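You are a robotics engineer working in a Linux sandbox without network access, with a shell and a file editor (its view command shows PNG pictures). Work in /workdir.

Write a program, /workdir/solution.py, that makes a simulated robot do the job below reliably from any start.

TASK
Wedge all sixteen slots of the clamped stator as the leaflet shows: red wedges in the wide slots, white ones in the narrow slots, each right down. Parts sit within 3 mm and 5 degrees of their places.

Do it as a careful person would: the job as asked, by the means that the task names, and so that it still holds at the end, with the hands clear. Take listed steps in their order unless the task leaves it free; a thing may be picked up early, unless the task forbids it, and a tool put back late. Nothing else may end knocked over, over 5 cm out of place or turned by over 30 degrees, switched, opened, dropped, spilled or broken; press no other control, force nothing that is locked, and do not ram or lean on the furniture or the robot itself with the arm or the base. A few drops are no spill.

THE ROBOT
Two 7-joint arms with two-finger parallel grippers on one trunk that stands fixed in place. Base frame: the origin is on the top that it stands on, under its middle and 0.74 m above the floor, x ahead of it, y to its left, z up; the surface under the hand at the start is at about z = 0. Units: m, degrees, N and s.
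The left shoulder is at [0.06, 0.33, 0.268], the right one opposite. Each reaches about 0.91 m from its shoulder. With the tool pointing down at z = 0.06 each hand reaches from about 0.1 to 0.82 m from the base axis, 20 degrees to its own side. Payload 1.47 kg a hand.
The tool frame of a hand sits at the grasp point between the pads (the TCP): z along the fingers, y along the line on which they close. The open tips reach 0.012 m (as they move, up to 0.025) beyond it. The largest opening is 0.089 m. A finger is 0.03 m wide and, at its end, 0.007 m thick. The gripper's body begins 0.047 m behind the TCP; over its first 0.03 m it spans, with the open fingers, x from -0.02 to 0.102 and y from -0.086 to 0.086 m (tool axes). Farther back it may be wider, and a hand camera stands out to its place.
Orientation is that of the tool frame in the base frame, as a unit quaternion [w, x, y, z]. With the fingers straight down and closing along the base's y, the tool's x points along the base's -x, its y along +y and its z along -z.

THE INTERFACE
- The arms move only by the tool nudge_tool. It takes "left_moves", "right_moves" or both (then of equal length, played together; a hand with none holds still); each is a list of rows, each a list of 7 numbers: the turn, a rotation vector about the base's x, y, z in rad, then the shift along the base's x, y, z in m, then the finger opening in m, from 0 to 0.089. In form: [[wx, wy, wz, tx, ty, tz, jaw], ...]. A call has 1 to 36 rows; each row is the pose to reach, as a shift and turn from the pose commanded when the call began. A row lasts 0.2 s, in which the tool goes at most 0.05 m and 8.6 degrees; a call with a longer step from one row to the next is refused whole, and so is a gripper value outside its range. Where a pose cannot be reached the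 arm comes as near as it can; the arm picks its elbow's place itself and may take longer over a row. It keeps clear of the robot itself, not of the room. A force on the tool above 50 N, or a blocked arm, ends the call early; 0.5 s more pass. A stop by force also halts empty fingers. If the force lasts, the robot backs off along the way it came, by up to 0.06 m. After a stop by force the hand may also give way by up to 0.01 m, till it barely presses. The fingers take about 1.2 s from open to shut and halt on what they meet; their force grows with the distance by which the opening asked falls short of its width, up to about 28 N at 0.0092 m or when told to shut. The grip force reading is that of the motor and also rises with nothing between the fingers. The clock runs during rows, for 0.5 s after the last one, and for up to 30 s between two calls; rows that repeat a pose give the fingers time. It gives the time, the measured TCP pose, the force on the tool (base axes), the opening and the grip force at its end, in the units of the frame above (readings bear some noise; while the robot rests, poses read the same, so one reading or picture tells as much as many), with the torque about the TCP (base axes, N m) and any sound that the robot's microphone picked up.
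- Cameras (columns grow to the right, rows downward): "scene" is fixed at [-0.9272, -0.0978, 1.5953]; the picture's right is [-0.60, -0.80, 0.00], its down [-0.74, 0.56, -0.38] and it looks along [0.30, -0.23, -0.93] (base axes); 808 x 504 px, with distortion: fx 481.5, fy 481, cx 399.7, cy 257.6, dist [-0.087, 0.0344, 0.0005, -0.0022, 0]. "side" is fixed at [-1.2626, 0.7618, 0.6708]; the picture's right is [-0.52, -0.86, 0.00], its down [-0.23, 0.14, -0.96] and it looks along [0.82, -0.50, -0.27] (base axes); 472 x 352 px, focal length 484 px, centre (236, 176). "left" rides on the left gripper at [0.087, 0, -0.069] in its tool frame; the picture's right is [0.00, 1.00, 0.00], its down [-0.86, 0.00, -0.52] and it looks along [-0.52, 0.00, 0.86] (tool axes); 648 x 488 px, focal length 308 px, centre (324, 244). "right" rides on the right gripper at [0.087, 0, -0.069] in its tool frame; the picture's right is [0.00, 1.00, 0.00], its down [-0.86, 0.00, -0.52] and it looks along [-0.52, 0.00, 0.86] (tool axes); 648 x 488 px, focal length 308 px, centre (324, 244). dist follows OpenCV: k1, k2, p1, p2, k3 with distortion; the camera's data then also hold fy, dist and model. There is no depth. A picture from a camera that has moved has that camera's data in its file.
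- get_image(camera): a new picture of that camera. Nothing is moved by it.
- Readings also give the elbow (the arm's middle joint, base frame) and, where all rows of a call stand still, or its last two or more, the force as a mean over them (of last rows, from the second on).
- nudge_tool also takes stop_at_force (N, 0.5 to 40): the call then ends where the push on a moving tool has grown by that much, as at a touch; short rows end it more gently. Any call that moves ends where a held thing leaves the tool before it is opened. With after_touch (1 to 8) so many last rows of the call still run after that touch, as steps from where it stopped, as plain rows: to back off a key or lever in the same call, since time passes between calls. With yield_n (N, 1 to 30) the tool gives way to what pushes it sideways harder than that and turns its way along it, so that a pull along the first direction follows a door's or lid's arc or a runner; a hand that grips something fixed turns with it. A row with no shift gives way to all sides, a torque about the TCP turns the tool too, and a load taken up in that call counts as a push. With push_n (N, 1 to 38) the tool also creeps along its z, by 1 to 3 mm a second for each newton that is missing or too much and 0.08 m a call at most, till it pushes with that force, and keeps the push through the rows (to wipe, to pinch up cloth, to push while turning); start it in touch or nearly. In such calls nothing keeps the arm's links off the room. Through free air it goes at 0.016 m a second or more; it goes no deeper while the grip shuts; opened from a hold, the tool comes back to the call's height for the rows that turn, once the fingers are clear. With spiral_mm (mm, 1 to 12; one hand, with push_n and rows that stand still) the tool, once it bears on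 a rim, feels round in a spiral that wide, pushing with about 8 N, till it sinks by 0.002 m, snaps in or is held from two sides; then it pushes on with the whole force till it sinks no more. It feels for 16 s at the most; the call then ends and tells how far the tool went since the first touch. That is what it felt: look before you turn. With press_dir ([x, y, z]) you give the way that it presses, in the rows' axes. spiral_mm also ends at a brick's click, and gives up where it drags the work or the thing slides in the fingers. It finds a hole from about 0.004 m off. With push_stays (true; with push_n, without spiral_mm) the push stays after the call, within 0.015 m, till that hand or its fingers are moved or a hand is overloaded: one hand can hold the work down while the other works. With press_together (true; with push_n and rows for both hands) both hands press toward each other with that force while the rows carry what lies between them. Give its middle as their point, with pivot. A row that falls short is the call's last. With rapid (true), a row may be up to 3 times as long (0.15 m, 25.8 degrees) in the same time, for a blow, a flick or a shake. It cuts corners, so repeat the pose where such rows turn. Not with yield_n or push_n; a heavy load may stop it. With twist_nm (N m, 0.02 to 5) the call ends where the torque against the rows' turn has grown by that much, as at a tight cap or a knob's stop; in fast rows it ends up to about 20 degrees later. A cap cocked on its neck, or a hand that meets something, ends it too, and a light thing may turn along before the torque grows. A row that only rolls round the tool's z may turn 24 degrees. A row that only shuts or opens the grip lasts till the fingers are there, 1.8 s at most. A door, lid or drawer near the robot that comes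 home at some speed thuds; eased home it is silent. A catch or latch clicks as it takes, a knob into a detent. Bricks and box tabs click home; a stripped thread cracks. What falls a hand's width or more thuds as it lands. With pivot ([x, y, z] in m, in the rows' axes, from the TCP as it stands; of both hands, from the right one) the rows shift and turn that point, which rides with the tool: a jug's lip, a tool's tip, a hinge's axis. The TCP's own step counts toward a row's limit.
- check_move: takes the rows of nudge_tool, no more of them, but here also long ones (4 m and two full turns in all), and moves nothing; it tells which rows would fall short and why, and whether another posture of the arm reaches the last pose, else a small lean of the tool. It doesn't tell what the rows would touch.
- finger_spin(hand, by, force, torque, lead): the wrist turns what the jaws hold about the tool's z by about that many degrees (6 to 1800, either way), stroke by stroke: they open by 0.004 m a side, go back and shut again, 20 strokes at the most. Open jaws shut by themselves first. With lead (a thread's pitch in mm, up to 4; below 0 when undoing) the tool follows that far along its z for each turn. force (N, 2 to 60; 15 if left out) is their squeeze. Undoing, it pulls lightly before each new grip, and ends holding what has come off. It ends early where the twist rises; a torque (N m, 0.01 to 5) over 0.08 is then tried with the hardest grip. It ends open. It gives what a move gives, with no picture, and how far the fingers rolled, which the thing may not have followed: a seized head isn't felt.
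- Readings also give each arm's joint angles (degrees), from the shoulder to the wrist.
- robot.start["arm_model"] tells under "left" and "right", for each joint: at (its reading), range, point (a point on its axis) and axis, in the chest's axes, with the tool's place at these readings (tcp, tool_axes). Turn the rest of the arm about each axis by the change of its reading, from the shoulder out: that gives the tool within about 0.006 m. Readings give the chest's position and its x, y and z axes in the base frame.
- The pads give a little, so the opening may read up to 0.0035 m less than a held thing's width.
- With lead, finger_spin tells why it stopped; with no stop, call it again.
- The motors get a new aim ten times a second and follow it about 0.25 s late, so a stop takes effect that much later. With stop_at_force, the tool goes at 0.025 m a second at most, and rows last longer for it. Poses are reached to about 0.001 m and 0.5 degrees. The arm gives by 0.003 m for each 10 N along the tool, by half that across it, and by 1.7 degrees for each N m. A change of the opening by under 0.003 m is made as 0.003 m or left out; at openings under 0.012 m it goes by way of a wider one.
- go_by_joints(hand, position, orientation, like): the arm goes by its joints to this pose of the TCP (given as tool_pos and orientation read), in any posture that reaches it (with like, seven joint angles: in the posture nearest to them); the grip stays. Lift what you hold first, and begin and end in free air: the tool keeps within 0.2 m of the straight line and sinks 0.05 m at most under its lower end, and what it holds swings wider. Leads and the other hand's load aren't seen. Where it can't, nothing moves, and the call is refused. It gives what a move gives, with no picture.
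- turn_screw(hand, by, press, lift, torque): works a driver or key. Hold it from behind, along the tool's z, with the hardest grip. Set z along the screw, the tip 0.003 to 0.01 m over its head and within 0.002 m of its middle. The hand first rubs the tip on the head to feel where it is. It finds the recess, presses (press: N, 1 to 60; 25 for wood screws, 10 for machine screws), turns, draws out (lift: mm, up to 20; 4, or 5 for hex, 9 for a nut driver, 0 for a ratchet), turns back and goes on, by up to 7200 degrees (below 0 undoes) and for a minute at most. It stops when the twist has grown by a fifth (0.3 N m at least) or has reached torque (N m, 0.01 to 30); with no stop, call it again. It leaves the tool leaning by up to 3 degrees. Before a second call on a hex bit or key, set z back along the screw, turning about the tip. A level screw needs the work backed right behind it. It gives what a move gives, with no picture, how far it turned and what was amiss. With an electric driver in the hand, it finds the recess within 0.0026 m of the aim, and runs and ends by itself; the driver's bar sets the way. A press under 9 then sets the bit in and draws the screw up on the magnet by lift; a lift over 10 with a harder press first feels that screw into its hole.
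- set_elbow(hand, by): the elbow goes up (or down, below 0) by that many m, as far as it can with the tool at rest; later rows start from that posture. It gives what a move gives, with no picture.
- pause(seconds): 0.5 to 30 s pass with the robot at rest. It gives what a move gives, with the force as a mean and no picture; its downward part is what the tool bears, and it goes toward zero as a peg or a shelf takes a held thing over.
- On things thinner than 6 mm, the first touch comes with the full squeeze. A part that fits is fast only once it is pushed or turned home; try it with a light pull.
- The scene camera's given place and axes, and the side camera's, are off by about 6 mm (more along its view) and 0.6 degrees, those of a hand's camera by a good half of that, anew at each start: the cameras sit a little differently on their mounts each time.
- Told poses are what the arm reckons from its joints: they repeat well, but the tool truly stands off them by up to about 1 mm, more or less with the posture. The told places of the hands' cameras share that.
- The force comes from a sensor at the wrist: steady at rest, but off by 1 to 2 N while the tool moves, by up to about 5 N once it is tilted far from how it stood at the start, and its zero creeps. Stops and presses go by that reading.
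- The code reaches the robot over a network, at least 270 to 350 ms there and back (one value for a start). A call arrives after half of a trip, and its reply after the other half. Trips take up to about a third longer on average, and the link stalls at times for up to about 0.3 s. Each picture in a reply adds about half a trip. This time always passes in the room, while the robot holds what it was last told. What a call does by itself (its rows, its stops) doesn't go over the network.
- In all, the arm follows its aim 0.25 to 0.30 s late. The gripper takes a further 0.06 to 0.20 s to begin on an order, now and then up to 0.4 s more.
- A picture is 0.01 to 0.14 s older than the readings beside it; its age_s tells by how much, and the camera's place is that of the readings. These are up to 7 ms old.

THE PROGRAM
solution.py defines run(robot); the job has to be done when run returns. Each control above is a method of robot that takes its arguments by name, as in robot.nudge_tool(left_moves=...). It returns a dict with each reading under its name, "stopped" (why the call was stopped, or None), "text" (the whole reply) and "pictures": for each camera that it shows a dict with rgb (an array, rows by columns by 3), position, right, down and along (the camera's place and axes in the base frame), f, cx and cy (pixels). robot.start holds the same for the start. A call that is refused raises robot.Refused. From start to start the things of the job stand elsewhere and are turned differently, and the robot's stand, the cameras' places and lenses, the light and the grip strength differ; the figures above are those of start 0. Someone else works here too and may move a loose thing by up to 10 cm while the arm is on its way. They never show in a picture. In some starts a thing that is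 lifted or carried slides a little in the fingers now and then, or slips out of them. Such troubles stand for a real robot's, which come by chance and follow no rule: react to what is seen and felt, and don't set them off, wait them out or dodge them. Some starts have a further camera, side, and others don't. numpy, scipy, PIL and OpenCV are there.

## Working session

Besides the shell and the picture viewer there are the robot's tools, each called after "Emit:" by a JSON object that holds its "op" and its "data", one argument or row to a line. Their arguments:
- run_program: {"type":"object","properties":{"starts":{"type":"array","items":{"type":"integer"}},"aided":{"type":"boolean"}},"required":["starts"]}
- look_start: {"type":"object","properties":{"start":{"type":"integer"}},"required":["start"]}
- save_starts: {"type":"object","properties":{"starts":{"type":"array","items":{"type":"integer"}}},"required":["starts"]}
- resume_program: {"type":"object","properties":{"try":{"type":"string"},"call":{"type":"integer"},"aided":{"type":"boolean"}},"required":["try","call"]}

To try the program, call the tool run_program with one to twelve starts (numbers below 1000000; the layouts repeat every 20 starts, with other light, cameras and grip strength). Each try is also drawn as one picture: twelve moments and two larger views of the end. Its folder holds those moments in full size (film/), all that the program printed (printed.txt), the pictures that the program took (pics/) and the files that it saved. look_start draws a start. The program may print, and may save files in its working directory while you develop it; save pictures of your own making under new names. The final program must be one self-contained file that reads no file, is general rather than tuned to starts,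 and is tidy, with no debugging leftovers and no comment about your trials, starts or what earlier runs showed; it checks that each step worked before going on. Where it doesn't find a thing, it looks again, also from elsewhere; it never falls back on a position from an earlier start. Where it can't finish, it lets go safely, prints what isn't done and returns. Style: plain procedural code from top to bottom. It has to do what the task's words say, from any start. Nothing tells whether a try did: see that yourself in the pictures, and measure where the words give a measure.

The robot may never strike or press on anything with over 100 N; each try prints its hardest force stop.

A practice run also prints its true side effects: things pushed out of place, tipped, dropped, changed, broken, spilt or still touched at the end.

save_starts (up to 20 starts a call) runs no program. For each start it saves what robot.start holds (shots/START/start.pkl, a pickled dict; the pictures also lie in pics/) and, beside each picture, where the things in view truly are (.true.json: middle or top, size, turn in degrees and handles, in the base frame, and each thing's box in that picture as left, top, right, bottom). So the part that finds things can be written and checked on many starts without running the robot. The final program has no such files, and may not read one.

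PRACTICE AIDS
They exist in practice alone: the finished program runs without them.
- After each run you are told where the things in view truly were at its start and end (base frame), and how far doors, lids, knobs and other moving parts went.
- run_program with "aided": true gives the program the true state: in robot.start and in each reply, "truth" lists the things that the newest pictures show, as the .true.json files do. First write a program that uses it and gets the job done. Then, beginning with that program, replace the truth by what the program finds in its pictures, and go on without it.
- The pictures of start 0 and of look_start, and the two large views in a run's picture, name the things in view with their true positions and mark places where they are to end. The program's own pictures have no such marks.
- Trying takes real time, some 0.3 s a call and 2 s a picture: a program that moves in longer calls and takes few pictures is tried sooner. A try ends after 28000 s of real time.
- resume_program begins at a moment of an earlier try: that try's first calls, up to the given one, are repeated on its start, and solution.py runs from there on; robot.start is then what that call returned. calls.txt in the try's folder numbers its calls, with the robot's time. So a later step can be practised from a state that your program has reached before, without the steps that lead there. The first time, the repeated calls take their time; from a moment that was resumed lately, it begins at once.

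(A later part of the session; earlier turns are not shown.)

```bash
cd /workdir && ls && wc -l main.py && cat main.py
```

```text
__pycache__
anom.sh
build.sh
dev.py
fit0.py
hooks.py
lib0.py
lib1.py
main.py
main_v1.py
mont.py
pics
runs
shots
solution.py
start0
t1.py
t10.py
t11.py
t12.py
t13.py
t14.py
t2.py
t3.py
t4.py
t5.py
t6.py
t7.py
t8.py
t9.py
view
viz.py
x1.py
620 main.py
"""Wedge the sixteen slots of the clamped stator: the red wedges first, then the white ones."""
import cv2
import numpy as np
from scipy.optimize import least_squares
from scipy.spatial.transform import Rotation

# The parts (m). Slots count anticlockwise and come in pairs, wide and narrow by turns.
FACE_Z = 0.070
FLOOR_Z = 0.026
BORE = 0.03285
LIP = 0.03585
NECK = 0.00116
SLOT_RADIUS = 0.0372
SLOT_ANGLES = np.radians(11.25 + 22.5 * np.arange(16))
SLOT_COLOURS = ['red' if k % 4 in (0, 3) else 'white' for k in range(16)]
SLOT_HALF_WIDTH = {'red': 0.0043, 'white': 0.0031}
PLATE_HALF = np.array([0.072, 0.097])
WEDGE_LENGTH = 0.052
BLOCK_HALF = np.array([0.035, 0.070])
BLOCK_Z = 0.018
POCKETS = np.array([[x, y] for y in (-0.054, -0.018, 0.018, 0.054) for x in (-0.019, 0.019)])

# The hand and the heights of its TCP (m).
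FINGER_REACH = 0.0245
OPEN, AJAR, SHUT = 0.089, 0.018, 0.0
BASE_ROOM = 0.145
TURNING_ROOM = 0.23
PARK_Z = 0.40
SURVEY_Z = 0.30
CARRY_Z = 0.160
PEEK_Z = 0.100
GRASP_Z = 0.062
UP = np.array([0.0, 0.0, 1.0])


class Trouble(Exception):
    """A step has failed and cannot be mended."""


# ---------------------------------------------------------------- geometry

def turn(angle):
    """The rotation by an angle about the vertical."""
    return Rotation.from_rotvec(angle * UP).as_matrix()


def attitude(angles):
    """The tool's axes: fingers down, then rolled, pitched about the closing line and yawed."""
    return Rotation.from_euler('ZYX', angles).as_matrix() @ np.diag([-1.0, 1.0, -1.0])


def angles_of(rot, yaw):
    """The yaw, pitch and roll of the tool's axes, with the yaw within half a turn of a given one."""
    angles = Rotation.from_matrix(rot @ np.diag([-1.0, 1.0, -1.0])).as_euler('ZYX')
    angles[0] = yaw + (angles[0] - yaw + np.pi) % (2 * np.pi) - np.pi
    return angles


def at(point, z):
    return np.array([point[0], point[1], z])


def place(pose, xy, z):
    """Points given in the flat frame pose = (x, y, yaw), in the base frame at the height z."""
    xy = np.asarray(xy, float)
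    c, s = np.cos(pose[2]), np.sin(pose[2])
    x, y = pose[0] + c * xy[..., 0] - s * xy[..., 1], pose[1] + s * xy[..., 0] + c * xy[..., 1]
    return np.stack([x, y, z + np.zeros_like(x)], -1)


def local(pose, points):
    """The flat coordinates of base-frame points in the frame pose = (x, y, yaw)."""
    return (np.asarray(points)[..., :2] - pose[:2]) @ turn(pose[2])[:2, :2]


def heading(angle):
    return np.array([np.cos(angle), np.sin(angle), 0.0])


def handy_yaw(arm, yaw):
    """Of the two yaws that put the jaws on the same line, the one that suits this arm's wrist."""
    middle = arm['side'] * np.radians(60)
    return middle + (yaw - middle + np.pi / 2) % np.pi - np.pi / 2


# ---------------------------------------------------------------- moving

def read(arm, reply):
    name = arm['name']
    w, x, y, z = reply[name + '_orientation']
    arm['pos'] = np.array(reply[name + '_tool_pos'])
    arm['rot'] = Rotation.from_quat([x, y, z, w]).as_matrix()
    arm['width'] = reply[name + '_width']
    arm['force'] = np.array(reply[name + '_ft_force'])


def new_arm(robot, name, side):
    shoulder = at(robot.start['arm_model'][name]['point'][0], 0.0)
    arm = {'name': name, 'side': side, 'shoulder': shoulder, 'other': shoulder * [1, -1, 1],
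           'jaw': OPEN, 'mount': np.zeros(6)}
    read(arm, robot.start)
    arm['aim'], arm['angles'] = arm['pos'], angles_of(arm['rot'], 0.0)
    return arm


def move(robot, arm, *stops, step=0.04, rest=1, touch=None):
    """Go through the stops: each is a jaw opening, a point, or a point with the tool's angles.
    Gives why the hand was stopped, or None."""
    state, rows = np.array([*arm['aim'], *arm['angles'], arm['jaw']]), []
    for stop in stops:
        goal = np.array([*stop, *state[len(stop):]] if np.ndim(stop) else [*state[:6], stop])
        change = goal - state
        count = np.ceil(max(np.linalg.norm(change[:3]) / step, np.linalg.norm(change[3:6]) / np.radians(7.5),
                            float(change[6] != 0)))
        rows += [state + change * k / count for k in np.arange(1, count + 1)] + [goal] * bool(count)
        state = goal
    rows += [state] * (rest - 1)
    options = {} if touch is None else {'stop_at_force': touch}
    while rows:
        batch = [row for row in rows[:36]]
        turned = [k for k, row in enumerate(batch) if np.abs(row[3:6] - arm['angles']).sum() > 2.9]
        batch = batch[:turned[0]] if turned else batch
        back = attitude(arm['angles']).T
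        moves = [[*Rotation.from_matrix(attitude(row[3:6]) @ back).as_rotvec(), *(row[:3] - arm['aim']), row[6]]
                 for row in batch]
        reply = robot.nudge_tool(**{arm['name'] + '_moves': np.array(moves).tolist()}, **options)
        read(arm, reply)
        arm['aim'], arm['angles'], arm['jaw'] = batch[-1][:3], batch[-1][3:6], batch[-1][6]
        if reply['stopped'] or np.linalg.norm(arm['pos'] - arm['aim']) > 0.008:
            arm['aim'], arm['angles'] = arm['pos'], angles_of(arm['rot'], arm['angles'][0])
            return reply['stopped'] or 'out of reach'
        rows = rows[len(batch):]
    if np.linalg.norm(arm['force']) < 2.0:
        arm['aim'] = arm['aim'] + 0.2 * (arm['pos'] - arm['aim'])
        arm['angles'] = arm['angles'] + 0.2 * (angles_of(arm['rot'], arm['angles'][0]) - arm['angles'])
    return None


def travel(robot, arm, goal, angles, jaw=None, clear=CARRY_Z):
    """Rise to a clear height, go across and come down on the goal. Near the other arm's base the
    hand moves straight and does not turn."""
    height = max(clear, goal[2], arm['aim'][2])
    stops = [at(arm['aim'], height), arm['jaw'] if jaw is None else jaw]
    for end, turned in ((arm['aim'], arm['angles']), (goal, angles)):
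        beyond = at(end, 0.0) - arm['other']
        if np.linalg.norm(beyond) < TURNING_ROOM:
            end = arm['other'] + TURNING_ROOM * beyond / np.linalg.norm(beyond)
        stops.append([*at(end, height), *turned])
    return move(robot, arm, *stops, at(goal, height), goal, rest=2)


def swing(robot, arm, bearings):
    """Swing the raised arm about its shoulder through these bearings, in degrees to its own side."""
    for bearing in bearings:
        angle = arm['side'] * np.radians(bearing)
        angles = np.array([angle + arm['side'] * np.radians(60), 0, 0])
        goal = at(arm['shoulder'] + 0.43 * heading(angle), PARK_Z)
        x, y, z, w = Rotation.from_matrix(attitude(angles)).as_quat()
        read(arm, robot.go_by_joints(hand=arm['name'], position=goal.tolist(), orientation=[w, x, y, z],
                                     like=[-bearing, -10, 0, 105, 0, 85, -120]))
        arm['aim'], arm['angles'] = goal, angles


def park(robot, arm):
    """Take the arm up and round to the back, where its shoulder leaves the other one most room."""
    travel(robot, arm, at(arm['shoulder'] + [0.3, 0, 0], PARK_Z), (arm['side'] * np.radians(60), 0, 0))
    swing(robot, arm, (65, 135))


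# ---------------------------------------------------------------- pictures

def remount(view, mount):
    """The view with the camera's shift and turn on its mount applied to its told pose."""
    axes = view['told_axes']
    return dict(view, pos=view['told_pos'] + axes @ mount[:3],
                axes=axes @ Rotation.from_rotvec(mount[3:]).as_matrix())


def project(view, points):
    seen = (np.asarray(points) - view['pos']) @ view['axes']
    return view['centre'] + view['f'] * seen[..., :2] / np.maximum(seen[..., 2:], 1e-3)


def sample(view, layer, points):
    """A layer of the view at points in the base frame; zero outside the picture."""
    pixels = project(view, points).astype(np.float32)
    grid = pixels.reshape(-1, pixels.shape[-2], 2)
    values = cv2.remap(view[layer], grid[..., 0], grid[..., 1], cv2.INTER_LINEAR)
    return values.reshape(pixels.shape[:-1] + view[layer].shape[2:])


def finger_mask(view, arm):
    """One where the picture shows the room, zero where it shows the hand's own fingers."""
    free = np.ones(view['grey'].shape, np.uint8)
    half = arm['width'] / 2
    tip = FINGER_REACH - 0.011 * (arm['width'] / OPEN) ** 3
    for sign in (-1, 1):
        for inner, outer, back, front in ((-0.002, 0.010, -0.045, tip + 0.003),
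                                          (0.0, 0.016, -0.045, tip - 0.018),
                                          (0.0, 0.040, -0.060, tip - 0.036)):
            box = [[x, sign * (half + y), z] for x in (-0.018, 0.018) for y in (inner, outer) for z in (back, front)]
            outline = cv2.convexHull(project(view, arm['pos'] + box @ arm['rot'].T).astype(np.int32))
            cv2.fillConvexPoly(free, outline, 0)
    free[[0, -1], :] = free[:, [0, -1]] = 0
    return free.astype(np.float32)


def make_view(picture, arm):
    rgb = picture['rgb']
    centre = np.array([picture['cx'], picture['cy']]) - 0.5
    if picture.get('dist') is not None:
        lens = np.array([[picture['f'], 0, centre[0]], [0, picture.get('fy', picture['f']), centre[1]], [0, 0, 1]])
        ideal = np.array([[picture['f'], 0, centre[0]], [0, picture['f'], centre[1]], [0, 0, 1]])
        rgb = cv2.undistort(rgb, lens, np.asarray(picture['dist'], float), None, ideal)
    soft = cv2.GaussianBlur(rgb.astype(np.float32), (0, 0), 0.7)
    logs = np.log(soft + 8)
    axes = np.stack([picture['right'], picture['down'], picture['along']], 1)
    view = {'told_pos': np.array(picture['position']), 'told_axes': Rotation.from_matrix(axes).as_matrix(),
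            'f': picture['f'], 'centre': centre, 'grey': np.sqrt(soft.mean(2)), 'colour': logs, 'blue': logs[..., 2].copy(),
            'warm': logs[..., 0] - logs[..., 2], 'red': logs[..., 0] - logs[..., 1]}
    view = remount(view, arm['mount'])
    view['free'] = finger_mask(view, arm)
    return view


def look(robot, arm):
    return make_view(robot.get_image(camera=arm['name'])['pictures'][arm['name']], arm)


def ground(middle, half, pitch, z):
    """A level square grid of points; rows run along x, columns along y."""
    steps = np.arange(-round(half / pitch), round(half / pitch) + 1) * pitch
    x, y = np.meshgrid(middle[0] + steps, middle[1] + steps, indexing='ij')
    return np.stack([x, y, np.full_like(x, z)], -1)


def correlate(image, kernel):
    return cv2.filter2D(image.astype(np.float32), -1, kernel.astype(np.float32), borderType=cv2.BORDER_CONSTANT)


def find_edges(view, layer, points, normals, reach, least):
    """Near each point, the pixel where the layer rises most along the normal, the edge's normal
    in the picture, and a weight that is zero where no edge shows."""
    shifts = np.linspace(-reach, reach, 31)
    line = points[:, None] + shifts[:, None] * normals[:, None]
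    span = 0.8 * np.linalg.norm(points - view['pos'], axis=1)[:, None, None] / view['f'] * normals[:, None]
    rise = sample(view, layer, line + span) - sample(view, layer, line - span)
    rise = np.linalg.norm(rise, axis=2) if rise.ndim == 3 else rise
    best, where = rise.max(1), rise.argmax(1)
    crest = np.clip(rise - 0.7 * best[:, None], 0, None) + 1e-12
    found = points + (crest @ shifts / crest.sum(1))[:, None] * normals
    along = project(view, points + 1e-4 * np.cross(normals, UP)) - project(view, points)
    across = along[:, ::-1] * [-1, 1] / np.linalg.norm(along, axis=1)[:, None]
    visible = sample(view, 'free', line).min(1) > 0.99
    weights = visible * (best > least) * (where > 0) * (where < 30) * np.clip(best / (5 * least), 0, 1)
    return project(view, found), across, weights, visible


def fit_outline(view, layer, outline, pose, reaches, least, loose, within=0.9):
    """Fit pose = (x, y, yaw, z) so that the outline lies on the picture's edges; only the entries
    listed in loose change. Gives the pose, the share of the outline that fits, and those edges."""
    pose = np.array(pose, float)
    for reach in reaches:
        points = place(pose, outline[:, :2], pose[3] + outline[:, 2])
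        normals = place([0, 0, pose[2]], outline[:, 3:5], 0.0)
        pixels, across, weights, visible = find_edges(view, layer, points, normals, reach, least)
        if np.count_nonzero(weights) < 20:
            return pose, 0.0, None

        def misses(trial):
            return ((project(view, place(trial, outline[:, :2], trial[3] + outline[:, 2])) - pixels) * across).sum(1)

        for _ in range(4):
            miss = misses(pose)
            slopes = np.stack([(misses(pose + 1e-5 * np.eye(4)[k]) - miss) / 1e-5 for k in loose], 1)
            weighted = slopes.T * weights / (1 + (miss / (500 * reach)) ** 2)
            pose[loose] -= np.linalg.solve(weighted @ slopes + 1e-3 * np.eye(len(loose)), weighted @ miss)
    good = (weights > 0) & (np.abs(misses(pose)) < within)
    return pose, good.sum() / max(visible.sum(), len(outline) / 3), (outline[good], pixels[good], across[good])


# ---------------------------------------------------------------- the stator

def stator_outline(filled=()):
    """Edge points of the teeth, as (x, y, z, normal toward the steel)."""
    rows = []
    for k, angle in enumerate(SLOT_ANGLES):
        out, side = heading(angle), heading(angle + np.pi / 2)
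        half = SLOT_HALF_WIDTH[SLOT_COLOURS[k]]
        for arc in angle + np.radians(np.linspace(4, 18.5, 9)):
            rows.append([*(BORE * heading(arc)), *heading(arc)[:2]])
        for sign in (-1, 1):
            for depth in (0.0009, 0.0015, 0.0021):
                rows.append([*((BORE + depth) * out + sign * NECK * side), *(sign * side[:2])])
            if k not in filled:
                for offset in np.arange(0.002, half - 0.0005, 0.0006):
                    rows.append([*(LIP * out + sign * offset * side), *(-out[:2])])
                for depth in (0.0009, 0.0015):
                    rows.append([*((LIP + depth) * out + sign * half * side), *(sign * side[:2])])
    return np.array(rows)


def spot_winding(views):
    """The middle of the copper ring that all the views agree on, or None."""
    grid = ground([0.33, 0.0], 0.40, 0.002, FACE_Z + 0.008)
    radius = np.linalg.norm(ground([0, 0], 0.076, 0.002, 0.0), axis=-1)
    ring = (radius > 0.047) & (radius < 0.056)
    rest = (radius < 0.030) | ((radius > 0.066) & (radius < 0.076))
    scores = []
    for view in views:
        copper = np.clip((sample(view, 'red', grid) - np.median(view['red']) - 0.15) / 0.15, 0, 1)
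        scores.append(correlate(copper * sample(view, 'free', grid), ring / ring.sum() - rest / rest.sum()))
    score = np.min(scores, axis=0)
    return grid[np.unravel_index(score.argmax(), score.shape)] if score.max() > 0.45 else None


def match_teeth(view, near, yaws, filled=()):
    """Search around a point for the stator's face, then fit it. Gives what fit_outline gives."""
    outline, pitch = stator_outline(filled), 0.0005
    images = []
    for z in FACE_Z + np.arange(-0.009, 0.0091, 0.003):
        grid = ground(near, 0.058, pitch, z)
        grey = sample(view, 'grey', grid)
        grey = cv2.GaussianBlur(grey, (0, 0), 1.0) - cv2.GaussianBlur(grey, (0, 0), 6.0)
        images.append((np.tanh(grey) * sample(view, 'free', grid), grid))
    best, start = -np.inf, None
    for yaw in yaws:
        kernel = np.zeros((161, 161), np.float32)
        for sign in (-1, 1):
            cells = place([0, 0, yaw], outline[:, :2] + sign * 0.0008 * outline[:, 3:5], 0.0)[:, :2] / pitch
            np.add.at(kernel, tuple(np.rint(cells + 80).astype(int).T), sign)
        for image, grid in images:
            score = cv2.matchTemplate(image, kernel, cv2.TM_CCORR)
            if score.max() > best:
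                x, y, z = grid[80:, 80:][np.unravel_index(score.argmax(), score.shape)]
                best, start = score.max(), [x, y, yaw, z]
    return fit_outline(view, 'grey', outline, start, (0.002, 0.0014, 0.001, 0.0008), 0.15, [0, 1, 2, 3])


def wide_slot_yaw(view, pose):
    """The stator's yaw, stepped by whole slots until the slots counted as wide are the wide ones."""
    beside = [[LIP + depth, sign * 0.0037] for depth in (0.001, 0.0015, 0.002) for sign in (-1, 1)]
    steel = np.array([sample(view, 'grey', place([*pose[:2], pose[2] + angle], beside, pose[3])).mean()
                      for angle in SLOT_ANGLES])
    wide = np.array(SLOT_COLOURS) == 'red'
    steps = min(range(-2, 2), key=lambda k: np.roll(steel, -k)[wide].mean())
    return pose[2] + steps * np.pi / 8


def survey(robot, arm, x, y):
    travel(robot, arm, np.array([x, y, SURVEY_Z]), (0, np.radians(30), 0), OPEN)
    return look(robot, arm)


def find_stator(robot, arms):
    for x, y in ((0.36, 0.0), (0.42, 0.04), (0.28, -0.04), (0.36, 0.12), (0.36, -0.12)):
        order = sorted(arms, key=lambda arm: -arm['side'] * (y - arms[0]['aim'][1] / 2 - arms[1]['aim'][1] / 2))
        middle = spot_winding([survey(robot, arm, x, y + 0.16 * arm['side']) for arm in order])
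        if middle is not None:
            return middle
    raise Trouble('the stator was not found')


def calibrate(robot, arm, middle, filled):
    """Look at the stator from several sides; find its pose and how the camera sits on its mount."""
    sightings, yaws = [], np.radians(np.arange(-11.25, 11.25, 1.25))
    for yaw, pitch, ahead, z in ((0, 30, 0.035, 0.15), (0, 0, 0.02, 0.14), (65, 0, 0.02, 0.19),
                                 (90, 30, 0.035, 0.15), (135, 0, 0.02, 0.14), (90, 0, 0.02, 0.14)):
        yaw = arm['side'] * np.radians(yaw)
        travel(robot, arm, at(middle + ahead * heading(yaw), z), (yaw, np.radians(pitch), 0), OPEN, 0.14)
        view = look(robot, arm)
        pose, share, edges = match_teeth(view, middle, yaws, filled)
        if not sightings and share > 0.4:
            yaws = [wide_slot_yaw(view, pose)]
            pose, share, edges = match_teeth(view, middle, yaws, filled)
        if share > 0.55:
            sightings.append((view, pose, edges))
            middle, yaws = at(pose, 0.0), [pose[2]]
    if len(sightings) < 4:
        raise Trouble('the slots of the stator cannot be made out')

    def misses(values):
        stator, mount, offsets = values[:4], values[4:10], values[11:].reshape(-1, 3)
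        parts = [offsets.ravel() / 0.00005, mount[:3] / 0.001, mount[3:] / 0.002, [(stator[3] - FACE_Z) / 0.0001]]
        for (view, _, (outline, pixels, across)), offset in zip(sightings, offsets):
            points = place(stator, outline[:, :2] + values[10] * outline[:, 3:5], stator[3]) + offset
            parts.append(((project(remount(view, mount), points) - pixels) * across).sum(1))
        return np.concatenate(parts)

    values = least_squares(misses, [*sightings[0][1], *np.zeros(7 + 3 * len(sightings))], x_scale='jac').x
    arm['stator'], arm['mount'] = values[:4], values[4:10]


# ---------------------------------------------------------------- the blocks

def block_outline(camera):
    """Points on the edges of the block that show from this place in its frame, as (x, y, z, normal)."""
    rows = []
    for axis in (0, 1):
        for sign in (-1, 1):
            out, along = sign * np.eye(2)[axis], np.eye(2)[1 - axis]
            for z in (BLOCK_Z, 0.0) if camera @ out > BLOCK_HALF[axis] + 0.02 else (BLOCK_Z,):
                for offset in np.arange(0.004 - BLOCK_HALF[1 - axis], BLOCK_HALF[1 - axis] - 0.003, 0.002):
                    rows.append([*(BLOCK_HALF * out + offset * along), z, *out])
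    return np.array(rows)


def fit_block(view, guess):
    """The block's pose (x, y, yaw) near a guess, or None if its outline is not there."""
    outline = block_outline(local(guess, view['pos']))
    steps = np.arange(-0.012, 0.0121, 0.001)
    shifts = np.stack([*np.meshgrid(steps, steps), np.zeros((25, 25))], -1).reshape(-1, 1, 3)
    best, start = -1.0, None
    for yaw in guess[2] + np.radians(np.arange(-9, 9.1, 1.5)):
        points = place([*guess[:2], yaw], outline[:, :2], outline[:, 2]) + shifts
        normals = place([0, 0, yaw], 0.0008 * outline[:, 3:5], 0.0)
        rise = sample(view, 'colour', points + normals) - sample(view, 'colour', points - normals)
        score = (np.tanh(np.linalg.norm(rise, axis=2) / 0.2) * sample(view, 'free', points)).sum(1)
        if score.max() > best:
            best, start = score.max(), [*(guess[:2] + shifts[score.argmax(), 0, :2]), yaw, 0.0]
    pose, share, _ = fit_outline(view, 'colour', outline, start, (0.002, 0.0015), 0.05, [0, 1, 2], 1.5)
    return pose[:3] if share > 0.6 else None


def standing_wedges(view, pose, colour):
    """For each pocket of the block, how plainly a wedge of this colour is seen in it (plain above 1)."""
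    wood = place(pose, [[x, y] for x in np.linspace(-0.028, 0.028, 9) for y in (-0.036, 0.0, 0.036)], BLOCK_Z)
    wood = wood[sample(view, 'free', wood) > 0.99]
    if len(wood) < 5:
        return np.zeros(len(POCKETS))
    shift = np.linspace(-0.0015, 0.0015, 5)
    bars = place(pose, POCKETS[:, None, None] + np.stack([0 * shift, shift], 1)[:, None] + np.zeros((8, 2)),
                 np.linspace(0.023, 0.034, 8))
    level = {layer: sample(view, layer, bars) - np.median(sample(view, layer, wood))
             for layer in ('red', 'warm', 'blue')}
    if colour == 'red':
        likeness = level['red'] / 0.2
    else:
        likeness = np.minimum(-level['warm'] / 0.12, 4 + level['blue'] / 0.1)
    return np.median(likeness * sample(view, 'free', bars), axis=2).max(1)


def spot_blocks(view, stator):
    """The poses of all wooden blocks of the right size in the view."""
    grid = ground([0.30, 0.0], 0.50, 0.0025, BLOCK_Z)
    free = sample(view, 'free', grid)
    warm = sample(view, 'warm', grid)
    wood = np.clip((warm - np.median(warm[free > 0.99]) - 0.06) / 0.1, 0, 1) * free
    wood[(np.abs(local(stator, grid)) < PLATE_HALF).all(-1)] = 0
    cells = ground([0, 0], 0.10, 0.0025, 0.0)
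    yaws, scores = np.radians(np.arange(0, 180, 4)), []
    for yaw in yaws:
        beyond = (np.abs(local([0, 0, yaw], cells)) - BLOCK_HALF).max(-1)
        inside, around = beyond < 0, (beyond > 0.002) & (beyond < 0.016)
        scores.append(correlate(wood, inside / inside.sum() - around / around.sum()))
    score, best_yaw = np.max(scores, axis=0), np.argmax(scores, axis=0)
    blocks = []
    while score.max() > 0.5:
        cell = np.unravel_index(score.argmax(), score.shape)
        pose = fit_block(view, np.array([*grid[cell][:2], yaws[best_yaw[cell]]]))
        if pose is not None:
            blocks.append(pose)
        score[np.linalg.norm(grid - grid[cell], axis=-1) < 0.06] = 0
    return blocks


def find_block(robot, arm, colour):
    """Look from above for the block with wedges of this colour. Gives its pose."""
    stator = arm['stator']
    for ahead, aside in ((0.0, 0.10), (0.04, 0.14), (-0.04, 0.16), (0.04, 0.0)):
        view = survey(robot, arm, stator[0] + ahead, stator[1] - aside * arm['side'])
        for pose in spot_blocks(view, stator):
            if standing_wedges(view, pose, colour).max() > 1 and (pose[1] - stator[1]) * arm['side'] < 0:
                return pose
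    raise Trouble(f'the block with the {colour} wedges was not found')


# ---------------------------------------------------------------- the job

def holding(arm):
    return 0.001 < arm['width'] < 0.005


def grasp_yaw(arm, point, yaw):
    """A yaw along this line that keeps the hand's camera off the other arm's base."""
    yaw = handy_yaw(arm, yaw)
    if np.linalg.norm(at(point, 0.0) - 0.09 * heading(yaw) - arm['other']) > 0.12:
        return yaw
    bearing = np.arctan2(*(point - arm['shoulder'])[1::-1])
    return bearing + arm['side'] * ((arm['side'] * (yaw + np.pi - bearing)) % (2 * np.pi))


def base_room(arm, block, shift=0.0):
    """How far each pocket is from the other arm's base."""
    return np.linalg.norm(place(block, POCKETS, 0.0) + shift - arm['other'], axis=1)


def roomy_shift(arm, block):
    """The small shift of the block that best frees its wedges from the other arm's base."""
    rim = place(block, block_outline(np.zeros(2))[:, :2], 0.0)
    shifts = [size * heading(way) for size in (0.0, 0.01, 0.02, 0.03, 0.04)
              for way in arm['side'] * np.radians(np.arange(10, 100, 10))]
    shifts = [shift for shift in shifts if not shift.any()
              or (np.abs(local(arm['stator'], rim + shift)) > PLATE_HALF + 0.004).any(1).all()]
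    return max(shifts, key=lambda shift: min(base_room(arm, block, shift)[arm['pockets']].min(), BASE_ROOM + 0.005)
               - 0.1 * np.linalg.norm(shift))


def take_wedge(robot, arm, colour):
    """Draw a wedge out of its block, held by its faces near the top. Tells whether that worked."""
    if arm['block'] is None:
        arm['block'] = find_block(robot, arm, colour)
    if not arm['pockets']:
        raise Trouble(f'no further {colour} wedge was found')
    pocket = max(arm['pockets'], key=base_room(arm, arm['block']).item)
    peek = place(arm['block'], POCKETS[pocket], PEEK_Z)
    yaw = grasp_yaw(arm, peek, arm['block'][2])
    travel(robot, arm, peek, (yaw, 0, 0), AJAR)
    view = look(robot, arm)
    block = fit_block(view, arm['block'])
    if block is None:
        arm['block'] = None
        return False
    standing_wedges(view, block, colour)
    yaw, arm['block'] = yaw + block[2] - arm['block'][2], block
    grasp = place(block, POCKETS[pocket], GRASP_Z)
    if move(robot, arm, [*at(grasp, GRASP_Z + 0.022), yaw], grasp, step=0.005, touch=5.0):
        move(robot, arm, at(arm['aim'], PEEK_Z))
        arm['block'] = None
        return False
    arm['hang'] = arm['pos'][2]
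    arm['pockets'].remove(pocket)
    if arm['pockets'] and base_room(arm, block)[arm['pockets']].min() < BASE_ROOM and not arm['shifted']:
        shift = roomy_shift(arm, block)
        move(robot, arm, SHUT)
        move(robot, arm, grasp + shift, step=0.004, touch=6.0)
        arm['block'], arm['shifted'] = block + at(arm['aim'] - grasp, 0.0), True
    move(robot, arm, SHUT, at(arm['aim'], GRASP_Z + 0.03), step=0.008)
    if not holding(arm):
        move(robot, arm, at(arm['aim'], 0.12), OPEN)
        look(robot, arm)
    return holding(arm)


def slot_pose(arm, stator, slot):
    """Where the slot's mouth is, the way outward there, and the tool's angles for it."""
    angle = stator[2] + SLOT_ANGLES[slot]
    mouth = at(stator, stator[3]) + SLOT_RADIUS * heading(angle)
    return mouth, heading(angle), (handy_yaw(arm, angle + np.pi / 2), 0, 0)


def insert_wedge(robot, arm, slot, filled):
    """Lead the held wedge into the slot and let it slide down. Tells whether it went in."""
    mouth, out, angles = slot_pose(arm, arm['stator'], slot)
    touching = mouth[2] + arm['hang']
    travel(robot, arm, at(mouth, touching + 0.014), angles)
    view = look(robot, arm)
    if not holding(arm):
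        travel(robot, arm, at(arm['aim'], 0.2), arm['angles'], OPEN)
        look(robot, arm)
        return False
    stator, share, _ = fit_outline(view, 'grey', stator_outline(filled), arm['stator'],
                                   (0.0014, 0.001, 0.0008), 0.15, [0, 1])
    if share > 0.3:
        mouth, out, angles = slot_pose(arm, stator, slot)
    for radial, sideways in ((0, 0), (0, 2), (0, -2), (-1, 0), (1, 0), (0, 4), (0, -4)):
        aim = mouth + 0.001 * (radial * out + sideways * np.cross(UP, out))
        move(robot, arm, at(aim, touching + 0.005), at(aim, touching - 0.020), step=0.003, touch=5.0)
        if not holding(arm):
            return False
        if arm['pos'][2] < touching - 0.012:
            move(robot, arm, 0.013, at(arm['aim'], touching + 0.004), step=0.008)
            return True
        look(robot, arm)
        move(robot, arm, at(arm['aim'], touching + 0.005))
    raise Trouble(f'the wedge does not go into slot {slot}')


def press_home(robot, arm, slot):
    """Feel with the shut fingertips that the wedge is right down, and push it if it is not."""
    mouth, out, _ = slot_pose(arm, arm['stator'], slot)
    home = mouth[2] - FACE_Z + FLOOR_Z + WEDGE_LENGTH + FINGER_REACH
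    above = mouth - 0.003 * out
    move(robot, arm, SHUT, at(above, arm['aim'][2]), at(above, home - 0.004), step=0.005, touch=5.0)
    if arm['pos'][2] > home + 0.0015:
        move(robot, arm, at(above, home - 0.004), step=0.004, touch=15.0)
    return arm['pos'][2] < home + 0.0015


def wedge_slots(robot, arm, colour, filled):
    arm['block'], arm['pockets'], arm['shifted'] = None, list(range(8)), False
    for slot in range(16):
        if SLOT_COLOURS[slot] != colour:
            continue
        for _ in range(6):
            if take_wedge(robot, arm, colour) and insert_wedge(robot, arm, slot, filled):
                if not press_home(robot, arm, slot):
                    raise Trouble(f'the wedge in slot {slot} does not go right down')
                filled.add(slot)
                break


def run(robot):
    arms = [new_arm(robot, 'right', -1), new_arm(robot, 'left', 1)]
    filled = set()
    middle = find_stator(robot, arms)
    park(robot, arms[1])
    for arm, colour in zip(arms, ('red', 'white')):
        if colour == 'white':
            swing(robot, arm, (65, 0))
            travel(robot, arm, at(middle, PARK_Z), (0, 0, 0))
        try:
            calibrate(robot, arm, middle, filled)
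            wedge_slots(robot, arm, colour, filled)
        except Trouble as trouble:
            print('Not done:', trouble)
        travel(robot, arm, at(middle + 0.035 * heading(0), 0.16), (0, np.radians(30), 0), OPEN)
        look(robot, arm)
        park(robot, arm)
    print('Slots wedged:', len(filled), 'of 16')
```

```bash
cd /workdir && cat hooks.py build.sh anom.sh viz.py t14.py t12.py
```

```text
# ---- practice hooks
import pickle as _pk, traceback as _tb, sys as _sys
np.set_printoptions(precision=4, suppress=True, linewidth=200)
_L = {'n': 0, 'k': 0, 'truth': None, 'f': None}
def _log(*a):
    with open('log.txt', 'a') as f:
        print(*a, file=f)
class _R:
    def __init__(s, r):
        s.r, s.start, s.Refused = r, r.start, r.Refused
    def __getattr__(s, name):
        def call(**kw):
            rep = getattr(s.r, name)(**kw)
            _L['n'] += 1
            fr = _sys._getframe(1); st = []
            while fr and len(st) < 4:
                st.append(fr.f_code.co_name); fr = fr.f_back
            who = '<'.join(n for n in st if n not in ('move', 'look', '_look', 'w', 'run', '_run'))
            if name == 'get_image':
                _L['pic'] = rep['pictures'][kw['camera']]; _L['truth'] = rep.get('truth')
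                _log(_L['n'], 'image', kw['camera'], who)
            else:
                h = kw.get('hand') or ('left' if 'left_moves' in kw else 'right')
                extra = [l for l in rep['text'].split('\n') if not l.startswith(('clock', 'left_', 'right_', 'chest', 'left joints', 'right joints', 'head pan'))]
                if name == 'check_move':
                    _log(_L['n'], name, who, rep['text'][:300]); return rep
                _L['truth'] = rep.get('truth') or _L['truth']
                _log(_L['n'], rep.get('clock'), name[:5], h[0], who, rep.get(h + '_tool_pos'), 'F', rep.get(h + '_ft_force'), 'w', rep.get(h + '_width'), [int(a) for a in rep.get(h + '_joint angles', [])], (rep['stopped'] or '')[:160], ' '.join(extra)[:400] if not rep['stopped'] else '')
            return rep
        return call
_look0 = look
def look(robot, arm):
    v = _look0(robot, arm)
    _pk.dump((_L['pic'], dict(arm), _L['truth'], _sys._getframe(1).f_code.co_name), open(f"v{_L['n']:04d}.pkl", 'wb'))
    if _L['truth']:
        odd = [(t['name'][:4], t['centre'], t['yaw'], t['tilt']) for t in _L['truth'] if t['name'].endswith('wedge') and not (t['tilt'] <= 2 and (abs(t['centre'][2] - 0.026) < 0.001 or abs(t['centre'][2] - 0.052) < 0.0015))]
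        if odd: _log('      truth', odd)
    return v
def _wrap(name):
    f = globals()[name]
    def w(*a, **k):
        r = f(*a, **k)
        if name == 'fit_outline': _log('      fit', a[1], r[0] * [1000, 1000, 57.3, 1000], round(r[1], 2))
        elif name == 'calibrate': _log('      calibrated', a[1]['stator'] * [1000, 1000, 57.3, 1000], a[1]['mount'] * [1000, 1000, 1000, 57.3, 57.3, 57.3])
        else: _log('      ', name, '->', r)
        return r
    globals()[name] = w
for _n in _WRAP:
    if _n in globals(): _wrap(_n)
_run0 = run
def run(robot):
    r = _R(robot)
    try:
        (_TEST if '_TEST' in globals() else _run0)(r)
    except Exception:
        _log(_tb.format_exc()); raise
    finally:
        if _L['truth']: _pk.dump(_L['truth'], open('truth.pkl', 'wb'))
#!/bin/bash
cd /workdir
{ cat main.py; echo "_WRAP='fit_outline calibrate find_block spot_winding standing_wedges take_wedge insert_wedge press_home wedge_in_hand filled_slots spot_fallen'.split()"; [ -n "$1" ] && cat $1; cat hooks.py; } > solution.py
python3 -m py_compile solution.py
#!/bin/bash
# print the unusual lines of a run's log
for d in "$@"; do echo "== $d"; grep -vE "press_home<.*the force on the tool changed" $d/log.txt | sed 's/head pan, tilt: \[[^]]*\]//' | grep -E "stopped|hand|False|Error|Traceback|None|calibrated|truth.*\), \(|truth.*, ([2-9]|[0-9][0-9])\)" | cut -c1-${W:-260} | head -${N:-25}; done
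import main as M, numpy as np, cv2, pickle, glob
np.set_printoptions(precision=2,suppress=True,linewidth=200)
def lv(path):
    pic,arm,truth,who=pickle.load(open(path,'rb'))
    v=M.make_view(pic,arm); v['rgb']=pic['rgb']
    return v,arm,truth,who
def big(v,s=2):
    im=cv2.resize(v['rgb'],None,fx=s,fy=s,interpolation=cv2.INTER_CUBIC)
    m=cv2.resize(v['free'],None,fx=s,fy=s)>0.5
    cs,_=cv2.findContours(m.astype(np.uint8),cv2.RETR_LIST,cv2.CHAIN_APPROX_NONE);cv2.drawContours(im,cs,-1,(0,120,255),1)
    return im
def dots(im,uv,c,s=2,r=1):
    for u,w in np.reshape(uv,(-1,2)): cv2.circle(im,(int((u+.5)*s),int((w+.5)*s)),r,c,-1)
def save(name,ims,cols=2):
    ims=list(ims)+[np.zeros_like(ims[0])]*(-len(ims)%cols)
    cv2.imwrite(name,np.vstack([np.hstack(ims[i:i+cols]) for i in range(0,len(ims),cols)])[:,:,::-1])
def views(d,who=None):
    for f in sorted(glob.glob(d+'/v*.pkl')):
        if who is None or pickle.load(open(f,'rb'))[3] in who.split(): yield f
from viz import *
import sys,os
from scipy.optimize import least_squares
from scipy.spatial.transform import Rotation
def sightings(d,name):
    fn=f'{d}/sight_{name}.pkl'
    if os.path.exists(fn): return pickle.load(open(fn,'rb'))
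    S=[]
    filled=set() if name=='right' else {k for k in range(16) if M.SLOT_COLOURS[k]=='red'}
    st=None
    for f in views(d,'take_wedge'):
        a=pickle.load(open(f,'rb'))[1]
        if a['name']==name: st=a['stator'];break
    if st is None: return None
    for f in views(d,'calibrate'):
        v,arm,_,_=lv(f)
        if arm['name']!=name: continue
        p,sh,e=M.match_teeth(v,M.at(st,0),[st[2]],filled)
        if sh>.55: S.append(({k:v[k] for k in ('told_pos','told_axes','f','centre')},p,e))
    pickle.dump(S,open(fn,'wb'));return S
def adjust(S,so,sr,sm,smr,sz):
    def misses(values):
        stator, mount, jitter = values[:4], values[4:10], values[11:].reshape(-1, 6)
        parts=[(jitter/np.repeat([so,sr],3)).ravel(),mount/np.repeat([sm,smr],3),[(stator[3]-M.FACE_Z)/sz]]
        for (view,_,(outline,pixels,across)),j in zip(S,jitter):
            points=M.place(stator,outline[:,:2]+values[10]*outline[:,3:5],stator[3])
            parts.append(((M.project(M.remount(view,mount+j),points)-pixels)*across).sum(1))
        return np.concatenate(parts)
    return least_squares(misses,[*S[0][1],*np.zeros(7+6*len(S))],x_scale='jac').x
for d in sorted(glob.glob('runs/01[03]_*')):
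    for name in ('right','left'):
        S=sightings(d,name)
        if not S or len(S)<5: continue
        out=f'{d[5:]:12s}{name[0]}'
        for P in ((5e-5,1e-6,.001,.002,1e-4),(2.5e-4,.002,.0035,.006,4e-4)):
            x=adjust(S,*P); st=x[:4]; off=st[:2]-(np.round((st[:2]-[.225,.01])/.05)*.05+[.225,.01])
            out+=f' | {np.append(off*1e3,[st[2]*57.3,st[3]*1e3-70]).round(1)} {(x[4:10]*[1e3,1e3,1e3,57.3,57.3,57.3]).round(1)}'
        print(out)
from viz import *
import sys
for d in sys.argv[1:]:
    out=[]
    for f in views(d,'insert_wedge hover'):
        pic,arm,truth,who=pickle.load(open(f,'rb'))
        ws=[t for t in truth if t['name'].endswith('wedge')]
        if not ws: continue
        t=min(ws,key=lambda t:np.linalg.norm(np.array(t['centre'])-arm['pos']-[0,0,-.036]))
        e=(np.array(t['centre'])-arm['pos'])@arm['rot']*1000
        out.append(f"{f[-8:-4]}:{e[0]:.1f},{e[1]:.1f},{e[2]-(arm['hang']*1000-26):.1f},t{t['tilt']}")
    print(d,' '.join(out))
```

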